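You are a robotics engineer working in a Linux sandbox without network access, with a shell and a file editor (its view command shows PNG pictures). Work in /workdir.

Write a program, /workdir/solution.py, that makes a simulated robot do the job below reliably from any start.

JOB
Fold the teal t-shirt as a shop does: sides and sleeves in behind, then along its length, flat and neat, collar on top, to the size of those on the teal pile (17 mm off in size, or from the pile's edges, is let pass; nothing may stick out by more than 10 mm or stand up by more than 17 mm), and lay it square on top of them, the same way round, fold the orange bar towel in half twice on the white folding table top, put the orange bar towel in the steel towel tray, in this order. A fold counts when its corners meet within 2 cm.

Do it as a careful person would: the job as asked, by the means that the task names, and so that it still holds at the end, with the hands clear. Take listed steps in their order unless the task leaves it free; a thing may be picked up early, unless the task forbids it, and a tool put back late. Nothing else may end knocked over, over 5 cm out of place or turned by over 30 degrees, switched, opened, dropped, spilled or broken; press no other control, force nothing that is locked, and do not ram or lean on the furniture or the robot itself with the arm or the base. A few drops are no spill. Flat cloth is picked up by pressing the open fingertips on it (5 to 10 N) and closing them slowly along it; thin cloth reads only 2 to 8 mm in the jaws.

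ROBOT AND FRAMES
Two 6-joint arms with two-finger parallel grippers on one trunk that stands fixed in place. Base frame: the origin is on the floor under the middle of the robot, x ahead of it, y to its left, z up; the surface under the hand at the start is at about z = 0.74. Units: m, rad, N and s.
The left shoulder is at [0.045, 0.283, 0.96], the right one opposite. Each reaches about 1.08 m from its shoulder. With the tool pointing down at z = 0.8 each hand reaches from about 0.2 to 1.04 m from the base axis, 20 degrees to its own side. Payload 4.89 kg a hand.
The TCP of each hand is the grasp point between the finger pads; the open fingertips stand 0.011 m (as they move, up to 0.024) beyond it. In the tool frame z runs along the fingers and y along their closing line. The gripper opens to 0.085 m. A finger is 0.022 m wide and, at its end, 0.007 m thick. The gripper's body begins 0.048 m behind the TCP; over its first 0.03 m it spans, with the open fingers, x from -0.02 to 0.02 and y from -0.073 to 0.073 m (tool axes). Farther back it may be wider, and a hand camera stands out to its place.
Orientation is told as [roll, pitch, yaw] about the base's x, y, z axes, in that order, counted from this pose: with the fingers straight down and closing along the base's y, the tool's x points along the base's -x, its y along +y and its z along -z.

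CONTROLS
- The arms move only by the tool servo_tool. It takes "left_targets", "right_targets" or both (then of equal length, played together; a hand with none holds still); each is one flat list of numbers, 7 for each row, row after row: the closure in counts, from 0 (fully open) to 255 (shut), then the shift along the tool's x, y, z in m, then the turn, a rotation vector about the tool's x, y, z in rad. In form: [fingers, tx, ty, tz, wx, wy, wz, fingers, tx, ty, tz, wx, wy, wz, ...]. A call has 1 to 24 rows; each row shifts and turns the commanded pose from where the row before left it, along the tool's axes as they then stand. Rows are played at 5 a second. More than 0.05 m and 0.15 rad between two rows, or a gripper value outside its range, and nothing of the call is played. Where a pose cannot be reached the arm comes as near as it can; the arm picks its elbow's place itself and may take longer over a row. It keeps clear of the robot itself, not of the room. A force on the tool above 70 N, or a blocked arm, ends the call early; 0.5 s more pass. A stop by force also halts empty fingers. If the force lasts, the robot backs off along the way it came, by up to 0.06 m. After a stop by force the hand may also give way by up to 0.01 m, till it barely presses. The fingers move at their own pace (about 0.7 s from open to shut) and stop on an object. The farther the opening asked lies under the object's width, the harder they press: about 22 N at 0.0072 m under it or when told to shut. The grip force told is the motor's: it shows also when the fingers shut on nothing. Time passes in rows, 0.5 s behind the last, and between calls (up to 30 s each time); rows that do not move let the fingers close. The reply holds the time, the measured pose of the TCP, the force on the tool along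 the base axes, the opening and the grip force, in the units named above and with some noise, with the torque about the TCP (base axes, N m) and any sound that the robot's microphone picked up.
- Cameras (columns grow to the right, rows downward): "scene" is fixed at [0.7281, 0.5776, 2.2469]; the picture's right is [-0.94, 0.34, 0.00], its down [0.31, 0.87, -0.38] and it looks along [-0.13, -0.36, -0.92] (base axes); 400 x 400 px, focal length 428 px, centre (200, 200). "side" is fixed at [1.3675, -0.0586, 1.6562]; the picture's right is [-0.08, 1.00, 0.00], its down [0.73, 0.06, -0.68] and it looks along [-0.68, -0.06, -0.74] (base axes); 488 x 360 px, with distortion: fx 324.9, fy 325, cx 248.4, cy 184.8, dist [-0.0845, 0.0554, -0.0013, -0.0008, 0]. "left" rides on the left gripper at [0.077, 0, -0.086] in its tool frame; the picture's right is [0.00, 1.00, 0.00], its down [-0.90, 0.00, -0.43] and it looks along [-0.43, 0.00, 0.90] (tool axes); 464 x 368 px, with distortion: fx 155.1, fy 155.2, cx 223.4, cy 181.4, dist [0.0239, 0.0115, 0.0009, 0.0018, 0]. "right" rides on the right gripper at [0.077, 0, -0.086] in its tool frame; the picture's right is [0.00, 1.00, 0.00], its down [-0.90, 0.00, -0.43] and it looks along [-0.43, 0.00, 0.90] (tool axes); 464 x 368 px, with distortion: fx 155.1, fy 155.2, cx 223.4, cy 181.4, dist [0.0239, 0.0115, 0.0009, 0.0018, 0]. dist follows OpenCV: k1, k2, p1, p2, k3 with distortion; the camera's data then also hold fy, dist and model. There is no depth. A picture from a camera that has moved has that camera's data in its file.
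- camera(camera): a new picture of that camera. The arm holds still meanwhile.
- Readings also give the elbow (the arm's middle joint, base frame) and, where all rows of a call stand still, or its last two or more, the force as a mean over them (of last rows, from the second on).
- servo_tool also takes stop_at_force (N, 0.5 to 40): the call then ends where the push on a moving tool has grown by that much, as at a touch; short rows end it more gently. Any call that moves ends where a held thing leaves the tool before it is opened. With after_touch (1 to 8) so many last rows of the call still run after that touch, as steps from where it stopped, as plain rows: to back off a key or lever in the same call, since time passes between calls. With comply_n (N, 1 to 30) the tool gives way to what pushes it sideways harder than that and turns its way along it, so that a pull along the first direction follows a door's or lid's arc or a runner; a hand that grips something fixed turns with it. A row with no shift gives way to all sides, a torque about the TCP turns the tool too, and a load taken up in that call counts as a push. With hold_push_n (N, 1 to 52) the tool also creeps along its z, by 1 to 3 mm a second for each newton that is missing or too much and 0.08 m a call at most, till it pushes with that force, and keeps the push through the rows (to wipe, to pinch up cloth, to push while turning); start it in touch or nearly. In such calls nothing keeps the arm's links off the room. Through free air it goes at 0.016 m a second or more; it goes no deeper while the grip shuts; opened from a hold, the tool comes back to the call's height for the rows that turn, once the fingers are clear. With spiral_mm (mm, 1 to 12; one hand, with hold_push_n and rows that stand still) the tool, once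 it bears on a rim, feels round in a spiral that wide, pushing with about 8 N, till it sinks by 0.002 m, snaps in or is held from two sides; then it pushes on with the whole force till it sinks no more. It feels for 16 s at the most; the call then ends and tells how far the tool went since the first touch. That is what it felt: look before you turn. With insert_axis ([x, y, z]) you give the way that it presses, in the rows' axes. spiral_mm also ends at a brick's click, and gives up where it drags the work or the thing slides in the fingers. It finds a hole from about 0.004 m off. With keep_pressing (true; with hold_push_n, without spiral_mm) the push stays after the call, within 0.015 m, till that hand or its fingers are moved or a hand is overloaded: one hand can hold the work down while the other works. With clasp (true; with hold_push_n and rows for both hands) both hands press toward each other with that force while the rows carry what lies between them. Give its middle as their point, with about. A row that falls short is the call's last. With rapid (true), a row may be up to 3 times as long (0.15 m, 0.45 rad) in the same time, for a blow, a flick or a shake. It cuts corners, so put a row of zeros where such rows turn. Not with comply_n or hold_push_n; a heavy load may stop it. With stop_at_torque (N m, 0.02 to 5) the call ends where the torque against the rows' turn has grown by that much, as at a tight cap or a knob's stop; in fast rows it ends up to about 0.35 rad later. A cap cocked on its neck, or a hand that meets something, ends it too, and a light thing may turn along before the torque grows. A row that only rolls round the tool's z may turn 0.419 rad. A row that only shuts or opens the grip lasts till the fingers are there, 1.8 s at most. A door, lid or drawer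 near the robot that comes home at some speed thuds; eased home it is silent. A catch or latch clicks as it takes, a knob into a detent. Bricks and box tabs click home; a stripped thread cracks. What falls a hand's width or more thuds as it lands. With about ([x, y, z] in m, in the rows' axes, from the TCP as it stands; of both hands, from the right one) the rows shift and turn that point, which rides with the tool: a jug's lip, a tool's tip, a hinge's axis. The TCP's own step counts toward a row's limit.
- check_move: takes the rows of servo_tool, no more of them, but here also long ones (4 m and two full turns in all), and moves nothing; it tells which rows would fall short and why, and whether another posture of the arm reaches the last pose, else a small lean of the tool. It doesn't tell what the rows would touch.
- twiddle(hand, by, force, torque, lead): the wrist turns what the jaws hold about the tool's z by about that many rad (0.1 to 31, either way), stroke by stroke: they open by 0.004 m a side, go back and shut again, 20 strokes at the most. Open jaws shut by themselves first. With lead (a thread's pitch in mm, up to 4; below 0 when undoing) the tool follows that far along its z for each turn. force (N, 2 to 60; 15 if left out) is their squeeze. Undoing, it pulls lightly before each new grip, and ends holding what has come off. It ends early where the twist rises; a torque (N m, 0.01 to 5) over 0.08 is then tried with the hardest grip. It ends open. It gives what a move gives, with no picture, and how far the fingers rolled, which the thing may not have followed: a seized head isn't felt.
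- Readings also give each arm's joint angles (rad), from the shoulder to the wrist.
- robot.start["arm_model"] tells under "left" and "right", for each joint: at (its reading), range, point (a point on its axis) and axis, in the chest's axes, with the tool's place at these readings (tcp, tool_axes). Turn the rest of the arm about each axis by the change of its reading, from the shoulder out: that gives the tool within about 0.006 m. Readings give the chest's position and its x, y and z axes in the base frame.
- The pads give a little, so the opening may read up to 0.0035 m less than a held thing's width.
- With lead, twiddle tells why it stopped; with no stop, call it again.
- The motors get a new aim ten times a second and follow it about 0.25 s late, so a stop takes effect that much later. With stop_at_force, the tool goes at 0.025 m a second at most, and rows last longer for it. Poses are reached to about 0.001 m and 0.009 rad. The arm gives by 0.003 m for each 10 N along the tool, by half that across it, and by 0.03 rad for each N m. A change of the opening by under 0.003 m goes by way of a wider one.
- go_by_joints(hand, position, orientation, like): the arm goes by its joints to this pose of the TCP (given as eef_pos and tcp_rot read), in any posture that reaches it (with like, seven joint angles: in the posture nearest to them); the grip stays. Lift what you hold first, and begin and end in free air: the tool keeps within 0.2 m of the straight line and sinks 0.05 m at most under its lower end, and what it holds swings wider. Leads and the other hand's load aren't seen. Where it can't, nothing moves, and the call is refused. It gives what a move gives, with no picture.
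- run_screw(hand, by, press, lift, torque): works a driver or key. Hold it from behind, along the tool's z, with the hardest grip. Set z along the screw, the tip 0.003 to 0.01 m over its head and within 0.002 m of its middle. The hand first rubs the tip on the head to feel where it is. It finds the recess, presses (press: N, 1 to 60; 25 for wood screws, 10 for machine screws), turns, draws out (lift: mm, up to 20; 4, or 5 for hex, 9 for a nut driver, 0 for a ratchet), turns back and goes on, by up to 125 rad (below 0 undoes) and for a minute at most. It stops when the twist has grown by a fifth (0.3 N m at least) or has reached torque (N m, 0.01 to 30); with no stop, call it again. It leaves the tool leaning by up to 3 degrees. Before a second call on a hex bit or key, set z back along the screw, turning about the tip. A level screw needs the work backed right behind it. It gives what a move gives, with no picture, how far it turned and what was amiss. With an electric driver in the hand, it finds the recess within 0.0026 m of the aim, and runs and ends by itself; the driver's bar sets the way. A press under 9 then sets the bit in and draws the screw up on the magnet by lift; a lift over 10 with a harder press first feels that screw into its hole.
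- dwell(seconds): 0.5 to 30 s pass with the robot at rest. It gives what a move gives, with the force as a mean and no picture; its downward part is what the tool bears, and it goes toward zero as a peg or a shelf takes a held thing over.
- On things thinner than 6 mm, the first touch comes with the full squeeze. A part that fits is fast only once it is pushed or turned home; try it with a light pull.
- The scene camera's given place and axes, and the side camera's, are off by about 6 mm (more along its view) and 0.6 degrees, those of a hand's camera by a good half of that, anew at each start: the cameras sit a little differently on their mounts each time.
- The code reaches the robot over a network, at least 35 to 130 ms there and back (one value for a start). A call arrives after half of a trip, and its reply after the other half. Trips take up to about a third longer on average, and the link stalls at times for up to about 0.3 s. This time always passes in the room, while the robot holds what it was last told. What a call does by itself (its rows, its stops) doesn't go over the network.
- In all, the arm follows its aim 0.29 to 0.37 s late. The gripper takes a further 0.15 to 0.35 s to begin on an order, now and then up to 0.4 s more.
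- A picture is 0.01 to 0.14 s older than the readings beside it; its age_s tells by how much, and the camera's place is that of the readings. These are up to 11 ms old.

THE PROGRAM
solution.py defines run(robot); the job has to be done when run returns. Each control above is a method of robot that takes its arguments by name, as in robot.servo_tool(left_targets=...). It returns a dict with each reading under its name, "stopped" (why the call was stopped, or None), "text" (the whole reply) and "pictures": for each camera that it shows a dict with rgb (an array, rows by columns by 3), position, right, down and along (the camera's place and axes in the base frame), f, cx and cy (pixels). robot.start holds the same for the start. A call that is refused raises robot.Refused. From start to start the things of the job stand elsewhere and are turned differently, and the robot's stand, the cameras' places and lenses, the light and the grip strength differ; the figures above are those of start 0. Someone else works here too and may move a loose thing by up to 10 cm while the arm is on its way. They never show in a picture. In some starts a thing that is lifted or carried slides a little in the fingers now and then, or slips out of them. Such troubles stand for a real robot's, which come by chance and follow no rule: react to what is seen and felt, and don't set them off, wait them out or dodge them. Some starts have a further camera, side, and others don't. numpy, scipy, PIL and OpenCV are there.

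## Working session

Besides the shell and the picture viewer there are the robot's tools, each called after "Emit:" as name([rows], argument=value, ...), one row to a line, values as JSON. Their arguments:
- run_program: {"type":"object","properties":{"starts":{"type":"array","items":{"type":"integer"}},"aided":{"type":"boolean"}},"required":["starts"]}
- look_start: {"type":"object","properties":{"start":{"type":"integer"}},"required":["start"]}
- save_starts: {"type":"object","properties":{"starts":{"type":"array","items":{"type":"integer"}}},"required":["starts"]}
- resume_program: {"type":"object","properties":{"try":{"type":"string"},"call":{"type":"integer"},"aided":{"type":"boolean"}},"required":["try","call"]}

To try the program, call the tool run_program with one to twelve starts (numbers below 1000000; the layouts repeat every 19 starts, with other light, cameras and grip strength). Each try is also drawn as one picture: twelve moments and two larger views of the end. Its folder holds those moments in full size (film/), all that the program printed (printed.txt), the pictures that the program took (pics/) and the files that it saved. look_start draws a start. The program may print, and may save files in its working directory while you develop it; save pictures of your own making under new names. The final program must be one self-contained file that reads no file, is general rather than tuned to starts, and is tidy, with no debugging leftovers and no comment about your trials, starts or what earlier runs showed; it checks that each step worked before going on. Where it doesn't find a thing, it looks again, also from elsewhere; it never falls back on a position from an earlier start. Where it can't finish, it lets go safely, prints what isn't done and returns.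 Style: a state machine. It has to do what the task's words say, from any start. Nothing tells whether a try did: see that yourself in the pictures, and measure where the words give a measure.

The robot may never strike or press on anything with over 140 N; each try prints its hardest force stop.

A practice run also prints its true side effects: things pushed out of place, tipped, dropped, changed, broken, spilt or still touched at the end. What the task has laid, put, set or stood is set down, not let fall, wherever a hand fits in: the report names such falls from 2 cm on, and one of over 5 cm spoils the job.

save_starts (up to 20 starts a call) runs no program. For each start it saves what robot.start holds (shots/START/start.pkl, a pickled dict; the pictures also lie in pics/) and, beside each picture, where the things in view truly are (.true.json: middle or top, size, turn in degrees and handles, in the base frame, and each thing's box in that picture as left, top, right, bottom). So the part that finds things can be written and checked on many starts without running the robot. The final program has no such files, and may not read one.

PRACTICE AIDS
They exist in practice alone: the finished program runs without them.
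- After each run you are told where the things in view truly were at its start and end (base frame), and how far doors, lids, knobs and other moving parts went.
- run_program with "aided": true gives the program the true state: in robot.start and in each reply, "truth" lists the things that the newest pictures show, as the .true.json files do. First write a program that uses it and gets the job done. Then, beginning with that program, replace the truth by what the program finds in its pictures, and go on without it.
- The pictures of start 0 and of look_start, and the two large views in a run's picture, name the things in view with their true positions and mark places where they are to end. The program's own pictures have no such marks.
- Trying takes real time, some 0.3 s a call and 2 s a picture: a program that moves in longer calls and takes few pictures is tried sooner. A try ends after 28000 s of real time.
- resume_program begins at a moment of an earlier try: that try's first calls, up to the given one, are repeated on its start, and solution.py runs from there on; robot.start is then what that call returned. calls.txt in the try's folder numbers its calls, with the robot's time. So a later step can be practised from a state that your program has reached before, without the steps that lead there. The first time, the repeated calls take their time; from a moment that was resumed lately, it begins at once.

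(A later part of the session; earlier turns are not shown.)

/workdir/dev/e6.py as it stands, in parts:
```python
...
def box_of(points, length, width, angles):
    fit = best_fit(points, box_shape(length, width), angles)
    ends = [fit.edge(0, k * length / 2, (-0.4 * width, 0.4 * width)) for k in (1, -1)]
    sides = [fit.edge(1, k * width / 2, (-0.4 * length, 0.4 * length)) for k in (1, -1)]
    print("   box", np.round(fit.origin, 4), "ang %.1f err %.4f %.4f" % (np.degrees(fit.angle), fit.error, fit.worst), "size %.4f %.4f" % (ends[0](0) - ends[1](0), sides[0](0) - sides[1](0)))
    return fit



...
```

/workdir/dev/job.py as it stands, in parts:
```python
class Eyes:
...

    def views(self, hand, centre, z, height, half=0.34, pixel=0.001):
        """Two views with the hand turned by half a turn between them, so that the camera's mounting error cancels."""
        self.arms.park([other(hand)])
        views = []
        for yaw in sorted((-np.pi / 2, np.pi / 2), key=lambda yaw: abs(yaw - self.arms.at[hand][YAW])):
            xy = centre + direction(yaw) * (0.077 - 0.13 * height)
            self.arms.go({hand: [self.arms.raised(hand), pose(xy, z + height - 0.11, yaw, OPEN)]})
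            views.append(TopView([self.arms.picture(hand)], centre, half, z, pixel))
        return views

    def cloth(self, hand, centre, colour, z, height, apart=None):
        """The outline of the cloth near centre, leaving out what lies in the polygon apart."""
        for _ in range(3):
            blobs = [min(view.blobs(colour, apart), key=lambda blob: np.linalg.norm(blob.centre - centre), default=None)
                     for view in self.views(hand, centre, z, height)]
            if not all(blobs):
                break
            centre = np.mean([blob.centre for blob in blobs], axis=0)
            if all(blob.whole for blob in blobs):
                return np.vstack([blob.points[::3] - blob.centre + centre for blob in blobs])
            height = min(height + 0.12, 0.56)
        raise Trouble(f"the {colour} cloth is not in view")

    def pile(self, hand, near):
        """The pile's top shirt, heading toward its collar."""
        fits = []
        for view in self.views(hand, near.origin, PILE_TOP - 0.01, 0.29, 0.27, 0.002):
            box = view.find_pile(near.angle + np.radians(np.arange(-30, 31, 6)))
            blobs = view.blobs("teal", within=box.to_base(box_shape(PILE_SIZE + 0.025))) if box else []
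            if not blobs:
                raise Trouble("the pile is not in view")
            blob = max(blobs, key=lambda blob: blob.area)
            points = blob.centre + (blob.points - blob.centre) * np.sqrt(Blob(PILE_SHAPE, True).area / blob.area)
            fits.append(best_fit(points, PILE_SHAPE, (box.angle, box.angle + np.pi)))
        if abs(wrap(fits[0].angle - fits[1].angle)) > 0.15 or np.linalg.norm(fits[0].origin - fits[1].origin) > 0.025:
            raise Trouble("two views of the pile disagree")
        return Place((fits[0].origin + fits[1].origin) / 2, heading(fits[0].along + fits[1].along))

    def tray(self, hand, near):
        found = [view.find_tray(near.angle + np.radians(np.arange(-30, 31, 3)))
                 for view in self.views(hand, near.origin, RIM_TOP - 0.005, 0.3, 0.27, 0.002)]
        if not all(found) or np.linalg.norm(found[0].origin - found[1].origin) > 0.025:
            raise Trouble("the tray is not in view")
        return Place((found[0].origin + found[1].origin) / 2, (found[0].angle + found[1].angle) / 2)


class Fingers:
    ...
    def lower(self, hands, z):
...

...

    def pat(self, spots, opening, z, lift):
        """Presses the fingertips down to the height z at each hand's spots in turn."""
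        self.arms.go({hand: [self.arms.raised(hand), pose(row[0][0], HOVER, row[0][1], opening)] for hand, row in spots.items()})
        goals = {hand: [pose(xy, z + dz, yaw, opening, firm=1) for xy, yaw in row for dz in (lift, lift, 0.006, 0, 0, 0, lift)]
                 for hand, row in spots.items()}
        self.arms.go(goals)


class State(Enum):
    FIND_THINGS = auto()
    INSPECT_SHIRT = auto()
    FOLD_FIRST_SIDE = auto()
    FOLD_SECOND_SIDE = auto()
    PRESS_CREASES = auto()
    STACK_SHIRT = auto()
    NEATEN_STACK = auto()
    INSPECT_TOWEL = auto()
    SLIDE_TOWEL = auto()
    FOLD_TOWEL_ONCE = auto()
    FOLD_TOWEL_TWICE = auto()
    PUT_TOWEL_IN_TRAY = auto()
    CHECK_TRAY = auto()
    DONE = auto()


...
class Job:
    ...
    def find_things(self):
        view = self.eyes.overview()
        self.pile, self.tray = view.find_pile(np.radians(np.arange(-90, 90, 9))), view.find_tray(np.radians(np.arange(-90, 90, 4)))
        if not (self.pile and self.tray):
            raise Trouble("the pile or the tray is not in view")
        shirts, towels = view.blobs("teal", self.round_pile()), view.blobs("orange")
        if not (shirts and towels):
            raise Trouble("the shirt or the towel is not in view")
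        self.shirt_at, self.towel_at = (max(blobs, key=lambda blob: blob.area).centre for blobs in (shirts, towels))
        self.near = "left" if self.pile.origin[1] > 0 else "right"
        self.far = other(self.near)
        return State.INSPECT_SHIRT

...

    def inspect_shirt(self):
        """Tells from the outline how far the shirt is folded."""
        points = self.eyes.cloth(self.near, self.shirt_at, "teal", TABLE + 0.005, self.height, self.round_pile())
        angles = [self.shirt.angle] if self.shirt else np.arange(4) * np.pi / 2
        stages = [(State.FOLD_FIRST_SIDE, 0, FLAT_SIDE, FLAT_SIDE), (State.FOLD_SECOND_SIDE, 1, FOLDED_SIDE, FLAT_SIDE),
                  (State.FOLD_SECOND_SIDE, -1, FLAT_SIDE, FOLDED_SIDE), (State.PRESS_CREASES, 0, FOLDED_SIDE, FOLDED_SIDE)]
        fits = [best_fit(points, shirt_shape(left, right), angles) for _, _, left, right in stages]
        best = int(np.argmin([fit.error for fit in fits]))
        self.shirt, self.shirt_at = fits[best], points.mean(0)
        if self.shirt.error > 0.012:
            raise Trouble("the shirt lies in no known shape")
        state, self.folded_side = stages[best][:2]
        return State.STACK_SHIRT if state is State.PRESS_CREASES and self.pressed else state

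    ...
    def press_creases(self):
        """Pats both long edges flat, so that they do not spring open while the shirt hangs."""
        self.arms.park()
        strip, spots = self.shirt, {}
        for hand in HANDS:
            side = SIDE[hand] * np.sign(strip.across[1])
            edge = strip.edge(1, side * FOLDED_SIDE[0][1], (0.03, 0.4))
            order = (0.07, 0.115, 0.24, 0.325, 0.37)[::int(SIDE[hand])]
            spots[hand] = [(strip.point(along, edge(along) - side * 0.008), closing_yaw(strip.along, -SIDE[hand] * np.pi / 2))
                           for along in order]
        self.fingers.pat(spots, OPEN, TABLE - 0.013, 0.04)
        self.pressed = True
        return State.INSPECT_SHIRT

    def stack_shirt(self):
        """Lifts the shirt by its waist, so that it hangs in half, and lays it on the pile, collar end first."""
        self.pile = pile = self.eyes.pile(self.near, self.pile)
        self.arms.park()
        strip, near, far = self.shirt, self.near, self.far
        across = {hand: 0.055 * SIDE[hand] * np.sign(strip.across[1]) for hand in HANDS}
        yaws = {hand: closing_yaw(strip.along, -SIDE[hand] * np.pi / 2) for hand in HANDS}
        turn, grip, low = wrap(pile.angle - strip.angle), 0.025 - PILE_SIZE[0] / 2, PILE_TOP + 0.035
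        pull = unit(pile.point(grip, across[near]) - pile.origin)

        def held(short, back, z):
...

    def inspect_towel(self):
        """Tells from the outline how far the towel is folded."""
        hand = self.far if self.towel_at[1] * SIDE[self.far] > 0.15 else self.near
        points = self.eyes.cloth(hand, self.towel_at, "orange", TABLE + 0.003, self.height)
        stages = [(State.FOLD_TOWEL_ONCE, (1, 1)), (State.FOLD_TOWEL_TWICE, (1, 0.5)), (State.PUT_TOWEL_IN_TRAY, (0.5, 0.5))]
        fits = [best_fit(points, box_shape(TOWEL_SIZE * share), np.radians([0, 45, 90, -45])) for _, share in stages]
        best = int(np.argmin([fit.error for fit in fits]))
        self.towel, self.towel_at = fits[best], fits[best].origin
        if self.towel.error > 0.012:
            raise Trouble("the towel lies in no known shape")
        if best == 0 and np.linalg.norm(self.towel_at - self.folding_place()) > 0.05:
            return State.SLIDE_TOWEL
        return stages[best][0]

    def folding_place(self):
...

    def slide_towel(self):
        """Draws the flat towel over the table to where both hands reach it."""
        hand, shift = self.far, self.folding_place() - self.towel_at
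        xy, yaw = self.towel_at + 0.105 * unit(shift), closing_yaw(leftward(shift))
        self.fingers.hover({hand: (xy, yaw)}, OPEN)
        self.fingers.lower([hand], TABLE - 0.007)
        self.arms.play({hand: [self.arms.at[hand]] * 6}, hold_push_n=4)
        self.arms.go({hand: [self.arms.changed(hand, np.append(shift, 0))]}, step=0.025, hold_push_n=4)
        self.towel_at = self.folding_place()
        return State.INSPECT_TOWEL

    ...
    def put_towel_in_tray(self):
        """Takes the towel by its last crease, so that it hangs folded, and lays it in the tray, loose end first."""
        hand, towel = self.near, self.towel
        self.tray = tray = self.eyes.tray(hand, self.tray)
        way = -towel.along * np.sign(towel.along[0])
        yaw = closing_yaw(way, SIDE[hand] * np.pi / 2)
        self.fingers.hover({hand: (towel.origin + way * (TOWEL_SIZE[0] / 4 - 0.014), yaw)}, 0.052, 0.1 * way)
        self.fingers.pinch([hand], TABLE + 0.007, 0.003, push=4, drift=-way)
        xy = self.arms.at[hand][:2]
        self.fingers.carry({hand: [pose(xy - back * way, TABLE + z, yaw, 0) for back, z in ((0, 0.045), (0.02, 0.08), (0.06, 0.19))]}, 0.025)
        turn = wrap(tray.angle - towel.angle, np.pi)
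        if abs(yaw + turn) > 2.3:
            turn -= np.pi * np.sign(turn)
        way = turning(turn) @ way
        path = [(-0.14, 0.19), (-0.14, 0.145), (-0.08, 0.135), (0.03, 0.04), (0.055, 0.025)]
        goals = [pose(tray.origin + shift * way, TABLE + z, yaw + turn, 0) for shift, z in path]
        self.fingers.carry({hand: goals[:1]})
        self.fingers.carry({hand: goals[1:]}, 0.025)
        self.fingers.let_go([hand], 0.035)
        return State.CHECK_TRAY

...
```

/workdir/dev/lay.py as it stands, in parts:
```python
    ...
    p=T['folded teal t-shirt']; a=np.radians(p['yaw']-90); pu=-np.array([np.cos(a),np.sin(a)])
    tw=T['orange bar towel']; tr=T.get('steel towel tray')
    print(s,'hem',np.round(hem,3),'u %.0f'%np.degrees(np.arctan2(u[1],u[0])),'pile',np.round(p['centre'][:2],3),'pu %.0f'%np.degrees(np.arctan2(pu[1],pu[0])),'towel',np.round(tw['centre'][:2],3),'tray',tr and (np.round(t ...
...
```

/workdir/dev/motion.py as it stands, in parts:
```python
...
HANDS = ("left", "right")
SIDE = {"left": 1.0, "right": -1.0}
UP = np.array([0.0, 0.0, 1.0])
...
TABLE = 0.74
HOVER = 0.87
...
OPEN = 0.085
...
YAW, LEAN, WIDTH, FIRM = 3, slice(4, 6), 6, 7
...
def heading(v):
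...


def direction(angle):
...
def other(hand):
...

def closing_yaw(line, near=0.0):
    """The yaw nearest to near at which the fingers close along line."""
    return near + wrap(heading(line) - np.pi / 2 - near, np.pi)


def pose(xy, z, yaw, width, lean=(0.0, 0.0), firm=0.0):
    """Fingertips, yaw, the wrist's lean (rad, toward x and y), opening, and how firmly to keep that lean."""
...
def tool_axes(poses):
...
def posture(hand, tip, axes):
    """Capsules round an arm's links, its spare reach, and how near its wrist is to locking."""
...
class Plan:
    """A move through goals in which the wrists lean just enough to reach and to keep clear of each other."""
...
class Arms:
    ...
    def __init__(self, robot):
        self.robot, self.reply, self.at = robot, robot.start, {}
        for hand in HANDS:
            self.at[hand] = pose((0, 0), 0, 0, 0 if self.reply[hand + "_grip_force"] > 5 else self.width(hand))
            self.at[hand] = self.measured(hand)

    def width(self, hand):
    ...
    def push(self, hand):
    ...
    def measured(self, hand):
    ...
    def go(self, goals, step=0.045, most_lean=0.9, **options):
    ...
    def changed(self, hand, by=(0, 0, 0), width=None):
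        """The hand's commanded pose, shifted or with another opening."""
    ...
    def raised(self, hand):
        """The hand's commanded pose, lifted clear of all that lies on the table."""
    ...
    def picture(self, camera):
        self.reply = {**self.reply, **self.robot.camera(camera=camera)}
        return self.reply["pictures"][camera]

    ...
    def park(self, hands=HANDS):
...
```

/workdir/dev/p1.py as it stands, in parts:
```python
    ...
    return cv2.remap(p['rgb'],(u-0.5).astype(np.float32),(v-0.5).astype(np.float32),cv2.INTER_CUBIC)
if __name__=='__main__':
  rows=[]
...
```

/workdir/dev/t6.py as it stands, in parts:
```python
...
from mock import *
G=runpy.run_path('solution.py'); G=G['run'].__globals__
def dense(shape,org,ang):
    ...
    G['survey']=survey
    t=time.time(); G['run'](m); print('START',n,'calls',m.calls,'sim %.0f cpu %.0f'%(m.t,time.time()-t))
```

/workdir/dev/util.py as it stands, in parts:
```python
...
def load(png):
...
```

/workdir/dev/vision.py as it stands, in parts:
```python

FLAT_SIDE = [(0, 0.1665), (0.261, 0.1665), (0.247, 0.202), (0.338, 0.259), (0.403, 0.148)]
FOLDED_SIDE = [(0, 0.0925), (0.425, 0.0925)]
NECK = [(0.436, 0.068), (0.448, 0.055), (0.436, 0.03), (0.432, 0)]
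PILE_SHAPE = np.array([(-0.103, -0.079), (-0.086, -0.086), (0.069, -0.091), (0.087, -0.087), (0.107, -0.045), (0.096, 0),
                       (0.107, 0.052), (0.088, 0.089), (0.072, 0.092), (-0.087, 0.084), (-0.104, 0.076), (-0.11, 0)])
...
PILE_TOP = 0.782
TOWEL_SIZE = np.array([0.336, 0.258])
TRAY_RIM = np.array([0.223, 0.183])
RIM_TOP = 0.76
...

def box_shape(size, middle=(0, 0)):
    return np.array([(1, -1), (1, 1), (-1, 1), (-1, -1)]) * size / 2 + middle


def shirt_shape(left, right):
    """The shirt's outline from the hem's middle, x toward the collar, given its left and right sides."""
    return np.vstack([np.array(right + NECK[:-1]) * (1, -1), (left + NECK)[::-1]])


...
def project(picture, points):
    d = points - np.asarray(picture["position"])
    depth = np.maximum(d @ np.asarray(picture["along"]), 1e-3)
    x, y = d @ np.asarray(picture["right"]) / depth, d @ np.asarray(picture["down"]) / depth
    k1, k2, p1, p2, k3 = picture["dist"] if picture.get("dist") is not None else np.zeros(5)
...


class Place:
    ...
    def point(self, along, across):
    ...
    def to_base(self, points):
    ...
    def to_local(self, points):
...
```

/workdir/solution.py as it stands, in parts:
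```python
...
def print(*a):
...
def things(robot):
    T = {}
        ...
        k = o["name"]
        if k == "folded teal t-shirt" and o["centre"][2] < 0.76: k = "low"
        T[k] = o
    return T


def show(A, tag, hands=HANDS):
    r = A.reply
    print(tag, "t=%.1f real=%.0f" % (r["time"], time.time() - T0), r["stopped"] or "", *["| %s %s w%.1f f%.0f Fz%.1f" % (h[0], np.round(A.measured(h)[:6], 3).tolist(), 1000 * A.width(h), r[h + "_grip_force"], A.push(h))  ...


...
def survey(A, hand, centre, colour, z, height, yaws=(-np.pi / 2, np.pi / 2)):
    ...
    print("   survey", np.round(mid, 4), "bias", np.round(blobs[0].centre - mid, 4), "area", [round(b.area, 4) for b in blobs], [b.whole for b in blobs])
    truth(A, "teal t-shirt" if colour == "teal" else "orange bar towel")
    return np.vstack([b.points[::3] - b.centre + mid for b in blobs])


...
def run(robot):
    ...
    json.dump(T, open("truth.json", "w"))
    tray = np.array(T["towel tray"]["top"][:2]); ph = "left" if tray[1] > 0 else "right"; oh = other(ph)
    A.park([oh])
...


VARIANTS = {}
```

```bash
cd /workdir; python - <<'EOF'
s=open('/workdir/dev/job.py').read()
old=s[s.index("    def pat(self, spots"):s.index("class State(Enum)")]
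new='''    def pat(self, spots, opening, z, lift):
        """Presses the fingertips down to the height z at each hand's spots in turn."""
        z -= 0.013 * (opening / OPEN) ** 2
        self.arms.go({hand: [self.arms.raised(hand), pose(row[0][0], HOVER, row[0][1], opening)] for hand, row in spots.items()})
        self.arms.go({hand: [pose(xy, z + above, yaw, opening, firm=1) for xy, yaw in row
                             for above in (lift, lift, 0.012, 0.003, 0, 0, lift)] for hand, row in spots.items()})


'''
s=s.replace(old,new).replace("self.fingers.pat(spots, OPEN, TABLE - 0.013, 0.04)","self.fingers.pat(spots, OPEN, TABLE + 0.002, 0.04)")
open('/workdir/dev/job.py','w').write(s)
EOF
cat > dev/log.py <<'EOF'


import time
T0 = time.time()
LOG = open("log.txt", "w")
V = {}
PICS = [0]


def note(*a):
    print(*a, file=LOG, flush=True)


def show(A, tag, hands=HANDS):
    r = A.reply
    note("  ", tag, "t=%.1f real=%.0f" % (r["time"], time.time() - T0), r["stopped"] or "", *["| %s %s w%.1f f%.0f Fz%.1f" % (h[0], np.round(A.measured(h)[:6], 3).tolist(), 1000 * A.width(h), r[h + "_grip_force"], A.push(h)) for h in hands])


def truth(A, name):
    for o in A.reply.get("truth") or []:
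        if o["name"] == name: note("   TRUTH", name[:6], o["centre"], o.get("corners", o.get("yaw")), o.get("top_z", ""))


def spy(cls, name, after=None, before=None):
    real = getattr(cls, name)

    def wrapped(self, *a, **k):
        if before: before(self, *a, **k)
        out = real(self, *a, **k)
        if after: after(self, out, *a, **k)
        return out
    setattr(cls, name, wrapped)


def counted(self, out, camera):
    PICS[0] += 1


def play_note(self, out, paths, **k):
    if not out: show(self, "CUT " + self.reply["text"][:200].replace("\n", " "))


spy(Arms, "picture", counted)
spy(Arms, "play", play_note)
spy(Fingers, "gather", lambda s, o, hands, *a, **k: show(s.arms, "gathered", hands))
spy(Fingers, "shut", lambda s, o, hands: show(s.arms, "shut", hands))
spy(Fingers, "carry", lambda s, o, goals, *a: show(s.arms, "carried", list(goals)))
spy(Fingers, "pat", lambda s, o, spots, *a: show(s.arms, "patted", list(spots)))
spy(Eyes, "cloth", lambda s, o, hand, centre, colour, *a: (note("   pics", PICS[0] - 2, PICS[0] - 1), truth(s.arms, "teal t-shirt" if colour == "teal" else "orange bar towel")))
spy(Eyes, "pile", lambda s, o, *a: (note("   pile", o.origin.round(4), "%.1f" % np.degrees(o.angle)), truth(s.arms, "folded teal t-shirt")))
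spy(Eyes, "tray", lambda s, o, *a: (note("   tray", o.origin.round(4), "%.1f" % np.degrees(o.angle)), truth(s.arms, "steel towel tray")))


def fit_note(f):
    note("   fit", f.origin.round(4), "%.1f err %.4f %.4f" % (np.degrees(f.angle), f.error, f.worst), "extent", f.local.min(0).round(3), f.local.max(0).round(3))


spy(Job, "inspect_shirt", lambda s, o: fit_note(s.shirt))
spy(Job, "inspect_towel", lambda s, o: fit_note(s.towel))
EOF
cat > dev/x1.py <<'EOF'


def hover_pics(self, out, spots, *a):
    if len(spots) == 2 and V.get("hoverpics"):
        note("   hoverpics", PICS[0])
        for h in spots: self.arms.picture(h)


def over_pics(self, out, goals, *a):
    if all(self.arms.at[h][2] > 0.92 for h in goals) and V.get("overpics"):
        note("   overpics", PICS[0])
        for h in goals: self.arms.picture(h)


spy(Fingers, "hover", hover_pics)
spy(Fingers, "carry", over_pics)


class Dev(Job):
    def press_creases(self):
        if V["iron"]: return super().press_creases()
        self.pressed = True
        return State.STACK_SHIRT

    def neaten_stack(self):
        A, pile, h = self.arms, self.pile, self.near
        pts = pile.to_local(self.eyes.cloth(h, pile.origin, "teal", 0.795, 0.28))
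        note("   stack", pts.min(0).round(3), pts.max(0).round(3))
        end = np.percentile(pts[:, 0], 5)
        body = pts[(pts[:, 0] < end + 0.06) & (pts[:, 0] > end + 0.02), 1]; mid = (body.min() + body.max()) / 2
        across = closing_yaw(pile.across); along = closing_yaw(pile.along, -SIDE[h] * np.pi / 2)
        z = V["z"]
        rows = {"end": (0.044, [(pile.point(end + 0.012, mid + t), across) for t in (-0.055, -0.033, 0.033, 0.055, 0)]),
                "end3": (0.044, [(pile.point(end + 0.012, mid + t), across) for t in (-0.056, 0, 0.056)]),
                "ridge": (0.044, [(pile.point(end + 0.036, mid + t), across) for t in (-0.055, 0, 0.055)]),
                "sides": (0.06, [(pile.point(s, mid + t), along) for s, t in ((-0.02, -0.075), (0.06, -0.075), (0.06, 0.075), (-0.02, 0.075))]),
                "middle": (0.07, [(pile.point(s, mid), across) for s in (-0.04, 0.0, 0.04, 0.085)])}
        for name in V["pats"]:
            opening, spots = rows[name]
            self.fingers.pat({h: spots}, opening, z, 0.045); note("   PAT", name); truth(A, "teal t-shirt")
        xy = pile.point(end + 0.015, mid)
        A.go({h: [pose(xy, 0.83, across, 0.044), pose(xy, z + 0.01, across, 0.044), pose(xy, z - 0.0035, across, 0.044)] + [pose(xy, z - 0.0035, across, 0.044)] * 2}); show(A, "force", [h])
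        pts = pile.to_local(self.eyes.cloth(h, pile.origin, "teal", 0.795, 0.28))
        note("   stack", pts.min(0).round(3), pts.max(0).round(3)); truth(A, "folded teal t-shirt")
        self.height = 0.38
        return State.INSPECT_TOWEL if V.get("towel", 1) else State.DONE


def run(robot):
    V.update(VARIANTS[robot.start["left_eef_pos"][0]]); note(V)
    globals().update({k: v for k, v in V.items() if k.isupper()})
    job, state = Dev(robot), State.FIND_THINGS
    robot_hook = getattr(robot, "hook", None) if type(robot).__name__ == "Mock" else None
    for _ in range(20):
        if state is State.DONE: break
        note(state.name, "t=%.1f" % job.arms.reply["time"])
        try:
            new = getattr(job, state.name.lower())()
            if robot_hook: robot_hook(state.name, job)
            state = new
        except Trouble as e:
            show(job.arms, "TROUBLE %s" % e); print("TROUBLE", state.name, e)
            job.arms.go({h: [job.arms.changed(h, width=0.03), job.arms.changed(h, 0.05 * UP, 0.03)] for h in HANDS})
            job.arms.park()
            break
EOF
cat > dev/build.py <<'EOF'
import sys,pickle
# usage: build.py exp.py "{start:variant,...}"
V=eval(sys.argv[2])
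K={pickle.load(open(f'shots/{s}/start.pkl','rb'))['left_eef_pos'][0]:v for s,v in V.items()}
assert len(K)==len(V)
open('solution.py','w').write(''.join(open(f).read() for f in ['dev/motion.py','dev/vision.py','dev/job.py','dev/log.py',sys.argv[1]])+'\n\nVARIANTS = %r\n'%K)
print(list(V))
EOF
cat > dev/dry.py <<'EOF'
"""dry run with drawn cameras and scripted cloth"""
import sys; sys.path.insert(0,'dev')
import mock; from mock import *
G=runpy.run_path('solution.py'); G=G['run'].__globals__
P=G['Place']; ss=G['shirt_shape']; bs=G['box_shape']; F,D=G['FLAT_SIDE'],G['FOLDED_SIDE']
class Mock(mock.Mock):
    def __init__(s,n):
        super().__init__(n); T=s.T
        C=np.array(T['teal t-shirt']['corners'])[:,:2]; hem=C[2:].mean(0)
        s.shirt=P(hem,M.heading(C[:2].mean(0)-hem)); s.shape=ss(F,F); s.z=0.742
        o=T['folded teal t-shirt']; s.pile=P(o['centre'][:2],np.radians(o['yaw']+90))
        o=T['towel tray']; s.tray=P(o['top'][:2],np.radians(o['yaw']))
        s.towel=P(T['orange bar towel']['centre'][:2],0.1); s.tsize=G['TOWEL_SIZE'].copy()
        s.sg=-np.sign(s.shirt.across@(s.pile.origin-hem))
    def hook(s,name,job):
        if name=='FOLD_FIRST_SIDE': s.shirt=P(s.shirt.point(0,0.1*s.sg),s.shirt.angle); s.shape=ss(*[D,F][::int(s.sg)])
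        if name=='FOLD_SECOND_SIDE': s.shape=ss(D,D)
        if name=='STACK_SHIRT': s.shirt=s.pile; s.shape=G['PILE_SHAPE']*1.04; s.z=0.795
        if name=='SLIDE_TOWEL': s.towel=P(job.towel_at,0.15)
        if name=='FOLD_TOWEL_ONCE': s.towel=P(job.towel_at,0.15); s.tsize[1]/=2
        if name=='FOLD_TOWEL_TWICE': s.towel=P(job.towel_at,0.15); s.tsize[0]/=2
        if name=='PUT_TOWEL_IN_TRAY': s.towel=s.tray
    def camera(s,camera):
        r=s.reply(); p=dict(s.start['pictures'][camera]); R=s.R[camera]
        p.update(position=s.p[camera]+R@(0.077,0,-0.086),right=R[:,1],down=R@(-0.903,0,-0.43),along=R@(-0.43,0,0.903),dist=None)
        im=np.full((368,464,3),205,np.uint8)
        def px(poly,z):
            u,v=G['project'](p,np.column_stack([poly,np.full(len(poly),z)])); return [np.round(np.clip(np.stack([u,v],1),-3000,3000)*16).astype(np.int32)]
        def dense(poly): return np.vstack([np.linspace(a,b,12) for a,b in zip(poly,np.roll(poly,-1,0))])
        def fill(poly,z,c):
            if np.linalg.norm(poly.mean(0)-p['position'][:2])<2.2*(p['position'][2]-z): cv2.fillPoly(im,px(dense(poly),z),c,cv2.LINE_AA,4)
        fill(s.tray.to_base(bs(G['TRAY_RIM']+0.01)),0.755,(60,60,65)); fill(s.tray.to_base(bs(G['TRAY_RIM']-0.01)),0.755,(170,170,180))
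        fill(s.pile.to_base(G['PILE_SHAPE']),0.772,(35,95,110)); fill(s.shirt.to_base(s.shape),s.z,(50,115,130)); fill(s.towel.to_base(bs(s.tsize)),0.743,(190,110,60))
        p['rgb']=im; r['pictures'][camera]=p; s.t+=0.3
        return r
    def reply(s):
        r=super().reply()
        for h in M.HANDS: r[h+'_grip_force']=22
        return r
if __name__=='__main__':
  for n in eval(sys.argv[1]):
    m=Mock(n); t=time.process_time(); G['run'](m); print('START',n,'calls',m.calls,'sim %.0f cpu %.0f'%(m.t,time.process_time()-t))
EOF
python dev/build.py dev/x1.py "{s:dict(iron=1,z=0.787,pats=['end','ridge','sides','middle'],hoverpics=1,overpics=1) for s in range(19)}"; python dev/dry.py "[0]"; cut -c1-200 log.txt
```

```text
[0, 1, 2, 3, 4, 5, 6, 7, 8, 9, 10, 11, 12, 13, 14, 15, 16, 17, 18]
START 0 calls 116 sim 345 cpu 24
{'iron': 1, 'z': 0.787, 'pats': ['end', 'ridge', 'sides', 'middle'], 'hoverpics': 1, 'overpics': 1}
FIND_THINGS t=0.0
INSPECT_SHIRT t=9.1
   pics 4 5
   fit [0.9197 0.0702] 185.0 err 0.0009 0.0028 extent [-0.001 -0.26 ] [0.449 0.259]
FOLD_FIRST_SIDE t=17.8
   hoverpics 6
   gathered t=29.7 real=6  | l [0.544, -0.051, 0.742, 0.088, -0.0, -0.0] w16.0 f22 Fz0.0 | r [0.888, -0.025, 0.742, 0.088, -0.031, -0.003] w16.0 f22 Fz0.0
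   shut t=30.4 real=6  | l [0.544, -0.051, 0.742, 0.088, -0.0, -0.0] w5.0 f22 Fz0.0 | r [0.888, -0.025, 0.742, 0.088, -0.031, -0.003] w5.0 f22 Fz0.0
   carried t=33.9 real=6  | r [0.896, -0.115, 0.77, 0.088, -0.052, -0.03] w5.0 f22 Fz0.0 | l [0.552, -0.141, 0.77, 0.088, -0.0, -0.0] w5.0 f22 Fz0.0
INSPECT_SHIRT t=36.1
   pics 8 9
   fit [ 0.9284 -0.0301] 185.0 err 0.0007 0.0020 extent [-0.001 -0.258] [0.448 0.094]
FOLD_SECOND_SIDE t=48.1
   hoverpics 10
   gathered t=60.4 real=8  | l [0.881, 0.058, 0.742, 0.087, -0.001, -0.0] w16.0 f22 Fz0.0 | r [0.538, 0.019, 0.742, 0.087, 0.0, 0.0] w16.0 f22 Fz0.0
   shut t=61.1 real=8  | l [0.881, 0.058, 0.742, 0.087, -0.001, -0.0] w5.0 f22 Fz0.0 | r [0.538, 0.019, 0.742, 0.087, 0.0, 0.0] w5.0 f22 Fz0.0
   carried t=65.2 real=8  | l [0.882, 0.041, 0.77, 0.087, -0.109, 0.073] w5.0 f22 Fz0.0 | r [0.539, 0.002, 0.77, 0.087, 0.0, 0.0] w5.0 f22 Fz0.0
INSPECT_SHIRT t=67.4
   pics 12 13
   fit [ 0.9283 -0.0296] 185.1 err 0.0007 0.0018 extent [ 0.    -0.094] [0.446 0.094]
PRESS_CREASES t=79.2
   patted t=95.9 real=9  | l [0.552, 0.022, 0.769, -1.483, 0.0, -0.0] w85.0 f22 Fz0.0 | r [0.866, -0.12, 0.769, 1.659, 0.0, 0.0] w85.0 f22 Fz0.0
INSPECT_SHIRT t=95.9
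   pics 14 15
   fit [ 0.9283 -0.0296] 185.1 err 0.0007 0.0017 extent [ 0.    -0.094] [0.447 0.094]
STACK_SHIRT t=107.3
   pile [0.74  0.412] -151.1
   hoverpics 18
   gathered t=127.6 real=13  | l [0.709, 0.006, 0.745, -1.482, -0.004, 0.045] w16.0 f22 Fz0.0 | r [0.718, -0.103, 0.745, 1.659, 0.004, -0.045] w16.0 f22 Fz0.0
   shut t=128.3 real=13  | l [0.709, 0.006, 0.745, -1.482, -0.004, 0.045] w5.0 f22 Fz0.0 | r [0.718, -0.103, 0.745, 1.659, 0.004, -0.045] w5.0 f22 Fz0.0
   carried t=133.0 real=13  | l [0.549, 0.338, 1.032, -1.13, -0.014, 0.042] w5.0 f22 Fz0.0 | r [0.596, 0.238, 1.032, 2.012, 0.009, -0.048] w5.0 f22 Fz0.0
   overpics 20
   carried t=136.7 real=13  | l [0.752, 0.434, 0.817, -1.13, -0.0, -0.0] w5.0 f22 Fz0.0 | r [0.799, 0.334, 0.817, 2.012, -0.45, -0.488] w5.0 f22 Fz0.0
   carried t=142.1 real=13  | l [0.792, 0.503, 0.817, -1.066, -0.0, -0.0] w5.0 f22 Fz0.0
NEATEN_STACK t=144.3
   pics 22 23
   stack [-0.115 -0.096] [0.112 0.097]
   patted t=166.3 real=14  | l [0.828, 0.462, 0.829, 0.505, -0.0, -0.0] w44.0 f22 Fz0.0
   PAT end
   patted t=172.5 real=14  | l [0.834, 0.402, 0.829, 0.505, -0.0, -0.0] w44.0 f22 Fz0.0
   PAT ridge
   patted t=183.2 real=14  | l [0.793, 0.357, 0.826, -1.066, -0.0, -0.0] w60.0 f22 Fz0.0
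   PAT sides
   patted t=193.1 real=14  | l [0.665, 0.372, 0.823, 0.505, -0.0, -0.0] w70.0 f22 Fz0.0
   PAT middle
   force t=195.4 real=14  | l [0.826, 0.461, 0.783, 0.505, -0.0, -0.0] w44.0 f22 Fz0.0
   pics 24 25
   stack [-0.115 -0.096] [0.112 0.097]
INSPECT_TOWEL t=203.5
   pics 26 27
   fit [ 0.774  -0.3902] 5.8 err 0.0012 0.0028 extent [-0.17  -0.132] [0.17  0.132]
SLIDE_TOWEL t=215.6
INSPECT_TOWEL t=227.3
   pics 28 29
   fit [ 0.63 -0.08] 8.5 err 0.0012 0.0023 extent [-0.17  -0.132] [0.17  0.131]
FOLD_TOWEL_ONCE t=240.5
   hoverpics 30
   gathered t=252.4 real=17  | l [0.487, -0.102, 0.742, 0.149, -0.0, -0.0] w16.0 f22 Fz0.0 | r [0.774, -0.058, 0.742, 0.149, 0.0, 0.0] w16.0 f22 Fz0.0
   shut t=253.1 real=17  | l [0.487, -0.102, 0.742, 0.149, -0.0, -0.0] w5.0 f22 Fz0.0 | r [0.774, -0.058, 0.742, 0.149, 0.0, 0.0] w5.0 f22 Fz0.0
   carried t=256.0 real=17  | l [0.473, -0.013, 0.77, 0.149, -0.0, -0.0] w5.0 f22 Fz0.0 | r [0.76, 0.031, 0.77, 0.149, 0.0, 0.0] w5.0 f22 Fz0.0
INSPECT_TOWEL t=258.2
   pics 32 33
   fit [ 0.6248 -0.0454] 8.6 err 0.0008 0.0017 extent [-0.17  -0.066] [0.17  0.066]
FOLD_TOWEL_TWICE t=270.4
   hoverpics 34
   gathered t=282.3 real=18  | l [0.617, 0.008, 0.743, -1.421, -0.014, 0.093] w16.0 f22 Fz0.0
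   shut t=283.0 real=18  | l [0.617, 0.008, 0.743, -1.421, -0.014, 0.093] w5.0 f22 Fz0.0
   carried t=283.9 real=18  | l [0.617, 0.008, 0.763, -1.421, -0.014, 0.095] w5.0 f22 Fz0.0
   shut t=285.5 real=18  | r [0.631, -0.089, 0.752, 1.72, 0.014, -0.093] w5.0 f22 Fz0.0
   carried t=289.2 real=18  | l [0.508, -0.008, 0.77, -1.421, -0.014, 0.095] w5.0 f22 Fz0.0 | r [0.523, -0.106, 0.77, 1.72, 0.014, -0.095] w5.0 f22 Fz0.0
INSPECT_TOWEL t=291.4
   pics 36 37
   fit [ 0.5754 -0.0528] 8.5 err 0.0007 0.0015 extent [-0.085 -0.066] [0.085 0.066]
PUT_TOWEL_IN_TRAY t=301.6
   tray [0.432 0.435] -90.0
   gathered t=321.1 real=20  | l [0.524, -0.06, 0.747, 1.718, -0.099, -0.015] w16.0 f22 Fz0.0
   shut t=321.8 real=20  | l [0.524, -0.06, 0.747, 1.718, -0.099, -0.015] w5.0 f22 Fz0.0
   carried t=324.1 real=20  | l [0.584, -0.052, 0.93, 1.718, 0.0, -0.0] w5.0 f22 Fz0.0
   overpics 40
   carried t=327.5 real=20  | l [0.432, 0.295, 0.93, 0.0, 0.0, -0.0] w5.0 f22 Fz0.0
   overpics 41
   carried t=330.9 real=20  | l [0.432, 0.49, 0.765, 0.0, 0.0, -0.0] w5.0 f22 Fz0.0
CHECK_TRAY t=333.1
   pics 42 43
```

```bash
cd /workdir; cat > dev/dryall.sh <<'EOF'
#!/bin/bash
# dry-runs solution.py for two lists of starts in parallel
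for k in 0 1; do (d=/tmp/dry$k; mkdir -p $d; cd $d; ln -sfn /workdir/dev dev; ln -sfn /workdir/shots shots; cp /workdir/solution.py .; OMP_NUM_THREADS=1 OPENBLAS_NUM_THREADS=1 python dev/dry.py "($1)[$k::2]" > out.txt 2>&1) & done; wait; cat /tmp/dry0/out.txt /tmp/dry1/out.txt
EOF
chmod +x dev/dryall.sh; time dev/dryall.sh "list(range(19))"
```

```text
START 0 calls 116 sim 345 cpu 22
TROUBLE INSPECT_SHIRT the teal cloth is not in view
START 2 calls 11 sim 38 cpu 8
START 4 calls 113 sim 342 cpu 19
START 6 calls 116 sim 347 cpu 22
START 8 calls 117 sim 347 cpu 24
START 10 calls 112 sim 337 cpu 21
START 12 calls 117 sim 347 cpu 23
TROUBLE INSPECT_SHIRT the teal cloth is not in view
START 14 calls 11 sim 37 cpu 8
START 16 calls 116 sim 347 cpu 26
START 18 calls 117 sim 344 cpu 20
START 1 calls 113 sim 340 cpu 20
Traceback (most recent call last):
  File "/tmp/dry1/dev/dry.py", line 42, in <module>
    m=Mock(n); t=time.process_time(); G['run'](m); print('START',n,'calls',m.calls,'sim %.0f cpu %.0f'%(m.t,time.process_time()-t))
  File "/tmp/dry1/dev/dry.py", line 11, in __init__
    o=T['folded teal t-shirt']; s.pile=P(o['centre'][:2],np.radians(o['yaw']+90))
      ~^^^^^^^^^^^^^^^^^^^^^^^
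KeyError: 'folded teal t-shirt'
real	3m12.831s
user	3m18.351s
sys	0m17.429s
```

```bash
cd /workdir; grep -h "survey" runs/006_start*/log.txt | grep False; cat dev/tmpl.py | head -20; python - <<'EOF'
import sys; sys.path.insert(0,'dev')
import numpy as np, motion as M
for h in M.HANDS:
  for c in [(0.739,-0.05),(0.739,0.0),(0.689,0.1),(0.739,0.1)]:
    for yaw in (-np.pi/2,np.pi/2):
        xy=np.array(c)+M.direction(yaw)*(0.077-0.13*0.52)
        st={k:M.pose((0.45,0.5*M.SIDE[k]),1.02,0,0.085) for k in M.HANDS}
        p=M.Plan(st,{h:[M.pose(xy,1.155,yaw,0.085)]})
        print(h,c,round(yaw,1),p.end()[h][4:6].round(2))
EOF
```

```text
   survey [ 0.8985 -0.4913] bias [-0.0027 -0.0038] area [0.0203, 0.0201] [np.False_, np.True_]
   survey [ 7.462e-01 -1.000e-04] bias [0.0011 0.0027] area [0.1603, 0.1604] [np.False_, np.True_]
   survey [ 0.7461 -0.0514] bias [-0.0026 -0.0025] area [0.1538, 0.1529] [np.False_, np.False_]
   survey [0.4164 0.5446] bias [ 0.0047 -0.0019] area [0.0228, 0.0237] [np.False_, np.False_]
   survey [0.4252 0.5214] bias [0.0004 0.0029] area [0.0214, 0.0216] [np.False_, np.False_]
   survey [0.7104 0.021 ] bias [ 0.0018 -0.002 ] area [0.0279, 0.0272] [np.False_, np.False_]
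   survey [ 0.8227 -0.4937] bias [ 0.0014 -0.0037] area [0.0303, 0.0297] [np.True_, np.False_]
import sys; sys.path.insert(0,'dev')
from util import *
def truth(s):
    T={}
    for c in ('side','scene','left','right'):
        for o in json.load(open(f'shots/{s}/pics/000_{c}.true.json'))['things']:
            k=o['name']
            if k=='folded teal t-shirt' and o['centre'][2]<0.76: k='low'
            T[k]=o
    return T
def warp(p,org,u,s0,s1,w,z,res):
    v=np.array([u[1],-u[0]])
    S,Tt=np.meshgrid(np.arange(s1,s0,-res),np.arange(-w,w,res),indexing='ij')
    P=np.concatenate([org+S[...,None]*u+Tt[...,None]*v,np.full(S.shape+(1,),z)],-1)
    a,b=project(p,P); a=np.nan_to_num(a,nan=-10).astype(np.float32); b=np.nan_to_num(b,nan=-10).astype(np.float32)
    im=cv2.remap(p['rgb'],a-0.5,b-0.5,cv2.INTER_CUBIC).astype(float)
    ok=(a>2)&(a<462)&(b>2)&(b<208)
    return im,ok
if __name__=='__main__':
    acc=0;n=0;acc2=0;n2=0
left (0.739, -0.05) -1.6 [-0.15  0.1 ]
left (0.739, -0.05) 1.6 [-0.13  0.08]
left (0.739, 0.0) -1.6 [-0.09  0.05]
left (0.739, 0.0) 1.6 [-0.06  0.04]
left (0.689, 0.1) -1.6 [0. 0.]
left (0.689, 0.1) 1.6 [0. 0.]
left (0.739, 0.1) -1.6 [0. 0.]
left (0.739, 0.1) 1.6 [0. 0.]
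right (0.739, -0.05) -1.6 [0. 0.]
right (0.739, -0.05) 1.6 [-0.02 -0.01]
right (0.739, 0.0) -1.6 [-0.06 -0.04]
right (0.739, 0.0) 1.6 [-0.09 -0.05]
right (0.689, 0.1) -1.6 [-0.1  -0.07]
right (0.689, 0.1) 1.6 [-0.12 -0.1 ]
right (0.739, 0.1) -1.6 [-0.19 -0.14]
right (0.739, 0.1) 1.6 [-0.22 -0.16]
```

```bash
cd /workdir; python - <<'EOF'
s=open('/workdir/dev/job.py').read()
s=s.replace('''    def views(self, hand, centre, z, height, half=0.34, pixel=0.001):
        """Two views with the hand turned by half a turn between them, so that the camera's mounting error cancels."""
        self.arms.park([other(hand)])
        views = []
        for yaw in sorted((-np.pi / 2, np.pi / 2), key=lambda yaw: abs(yaw - self.arms.at[hand][YAW])):
            xy = centre + direction(yaw) * (0.077 - 0.13 * height)
            self.arms.go({hand: [self.arms.raised(hand), pose(xy, z + height - 0.11, yaw, OPEN)]})
''','''    def views(self, centre, z, height, half=0.34, pixel=0.001):
        """Two views with the hand turned by half a turn between them, so that the camera's mounting error cancels."""
        hand, views = hand_for(centre), []
        self.arms.park([other(hand)])
        for yaw in sorted((-np.pi / 2, np.pi / 2), key=lambda yaw: abs(yaw - self.arms.at[hand][YAW])):
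            goal = pose(centre + direction(yaw) * (0.077 - 0.13 * height), z + height - 0.11, yaw, OPEN)
            while goal[0] > 0.5 and posture(hand, goal[None, :3], tool_axes(goal[None]))[1] < 0.02:
                goal[0] -= 0.01
            self.arms.go({hand: [self.arms.raised(hand), goal]})
''')
s=s.replace("def cloth(self, hand, centre","def cloth(self, centre").replace("self.views(hand, ","self.views(").replace("def pile(self, hand, near)","def pile(self, near)").replace("def tray(self, hand, near)","def tray(self, near)")
s=s.replace("self.eyes.cloth(self.near, ","self.eyes.cloth(").replace("self.eyes.cloth(hand, ","self.eyes.cloth(").replace("self.eyes.pile(self.near, ","self.eyes.pile(").replace("self.eyes.tray(hand, ","self.eyes.tray(")
s=s.replace('''        hand = self.far if self.towel_at[1] * SIDE[self.far] > 0.15 else self.near\n''','')
s=s.replace('''self.near = "left" if self.pile.origin[1] > 0 else "right"''','self.near = hand_for(self.pile.origin)')
s=s.replace('''        self.tray = tray = self.eyes.tray(self.tray)\n''','''        self.tray = tray = self.eyes.tray(self.tray)\n''')
s=s.replace('''        hand, shift = self.far, self.folding_place() - self.towel_at''','''        hand, shift = hand_for(self.towel_at), self.folding_place() - self.towel_at''')
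open('/workdir/dev/job.py','w').write(s)
s=open('/workdir/dev/motion.py').read()
s=s.replace('''def closing_yaw(''','''def hand_for(xy):
    return HANDS[int(xy[1] < 0)]


def closing_yaw(''')
open('/workdir/dev/motion.py','w').write(s)
s=open('/workdir/dev/log.py').read()
s=s.replace("lambda s, o, hand, centre, colour, *a","lambda s, o, centre, colour, *a")
open('/workdir/dev/log.py','w').write(s)
s=open('/workdir/dev/x1.py').read()
s=s.replace("self.eyes.cloth(h, ","self.eyes.cloth(")
open('/workdir/dev/x1.py','w').write(s)
s=open('/workdir/dev/tmpl.py').read()
s=s.replace("    return T\n","""    import os
    if os.path.exists(f'/workdir/runs/009_start{190+s%19}/truth.json'): T={**json.load(open(f'/workdir/runs/009_start{190+s%19}/truth.json')),**T}
    return T
""",1)
open('/workdir/dev/tmpl.py','w').write(s)
EOF
python - <<'EOF'
import sys; sys.path.insert(0,'/workdir/dev')
import os; os.chdir('/workdir')
from tmpl import truth
for s in range(19):
    T=truth(s); print(s,[k for k in ('teal t-shirt','folded teal t-shirt','towel tray','orange bar towel') if k not in T], T['teal t-shirt']['centre'][:2], T.get('folded teal t-shirt',{}).get('centre'), T.get('folded teal t-shirt',{}).get('yaw'), T.get('towel tray',{}).get('top'), T.get('towel tray',{}).get('yaw'))
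EOF
```

```text
0 [] [0.689, 0.05] [0.74, 0.412, 0.771] 119.0 [0.432, 0.435, 0.744] -90.0
1 [] [0.661, -0.05] [0.581, -0.372, 0.771] -100.0 [0.885, -0.49, 0.744] 56.0
2 [] [0.739, -0.05] [0.834, 0.295, 0.771] 94.0 [0.543, 0.374, 0.744] 8.0
3 [] [0.689, -0.001] [0.818, 0.381, 0.771] 91.0 [0.516, 0.42, 0.744] 166.0
4 [] [0.639, 0.1] [0.697, 0.438, 0.771] 79.0 [0.428, 0.576, 0.744] 92.0
5 [] [0.661, -0.05] [0.569, -0.418, 0.771] -104.0 [0.915, -0.502, 0.744] -8.0
6 [] [0.689, 0.05] [0.774, 0.404, 0.771] 82.0 [0.437, 0.504, 0.744] 108.0
7 [] [0.661, -0.05] [0.549, -0.399, 0.771] -81.0 [0.846, -0.523, 0.744] 116.0
8 [] [0.639, 0.0] [0.738, 0.384, 0.771] 106.0 [0.426, 0.453, 0.744] -144.0
9 [] [0.689, 0.1] [0.779, 0.421, 0.771] 92.0 [0.491, 0.531, 0.744] -64.0
10 [] [0.661, -0.05] [0.565, -0.38, 0.771] -75.0 [0.906, -0.454, 0.744] 64.0
11 [] [0.689, -0.05] [0.801, 0.272, 0.771] 87.0 [0.499, 0.361, 0.744] -139.0
12 [] [0.639, 0.05] [0.732, 0.397, 0.771] 88.0 [0.419, 0.468, 0.744] 23.0
13 [] [0.689, 0.1] [0.76, 0.492, 0.771] 90.0 [0.503, 0.538, 0.744] 88.0
14 [] [0.739, -0.001] [0.873, 0.297, 0.771] 91.0 [0.553, 0.425, 0.744] 3.0
15 [] [0.689, -0.001] [0.817, 0.343, 0.771] 89.0 [0.555, 0.437, 0.744] -81.0
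16 [] [0.689, 0.099] [0.78, 0.473, 0.771] 92.0 [0.45, 0.551, 0.744] 95.0
17 [] [0.689, 0.0] [0.813, 0.322, 0.771] 91.0 [0.506, 0.403, 0.744] -175.0
18 [] [0.639, 0.049] [0.729, 0.379, 0.771] 109.0 [0.425, 0.44, 0.744] 177.0
```

```bash
cd /workdir; python dev/build.py dev/x1.py "{s:dict(iron=1,z=0.787,pats=['end','ridge','sides','middle'],hoverpics=1,overpics=1) for s in range(19)}"; time dev/dryall.sh "[2,3,5,7,9,11,13,14,15,17]"
```

```text
[0, 1, 2, 3, 4, 5, 6, 7, 8, 9, 10, 11, 12, 13, 14, 15, 16, 17, 18]
START 2 calls 116 sim 344 cpu 26
START 5 calls 115 sim 341 cpu 20
START 9 calls 115 sim 338 cpu 24
START 13 calls 115 sim 341 cpu 26
START 15 calls 117 sim 345 cpu 33
START 3 calls 117 sim 344 cpu 25
START 7 calls 113 sim 337 cpu 21
START 11 calls 113 sim 342 cpu 25
START 14 calls 116 sim 343 cpu 30
START 17 calls 117 sim 343 cpu 29
real	2m14.688s
user	4m2.101s
sys	0m19.837s
```

```bash
cd /workdir; python dev/build.py dev/x1.py "{s:dict(iron=i,z=z,pats=p,hoverpics=1,overpics=1,TOWEL_RIDGE=r) for s,i,z,p,r in [
(0,1,0.787,['end','ridge','sides','middle'],0.02),
(2,0,0.787,['end','ridge','sides','middle'],0.03),
(3,1,0.785,['end3','ridge','sides','middle'],0.03),
(5,1,0.787,['ridge','end','middle','sides'],0.02),
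(6,1,0.785,['middle','ridge','end3','sides'],0.02),
(7,1,0.785,['end','ridge','sides','middle'],0.03),
(9,1,0.789,['end','ridge','sides','middle'],0.02),
(10,0,0.785,['end','ridge','sides','middle'],0.02),
(13,1,0.787,['end3','ridge','sides','middle'],0.03),
(14,1,0.787,['sides','ridge','end','middle'],0.03),
(16,0,0.787,['ridge','end3','sides','middle'],0.02),
(18,0,0.785,['end3','sides','ridge','middle'],0.03)]}"
```

```text
[0, 2, 3, 5, 6, 7, 9, 10, 13, 14, 16, 18]
```

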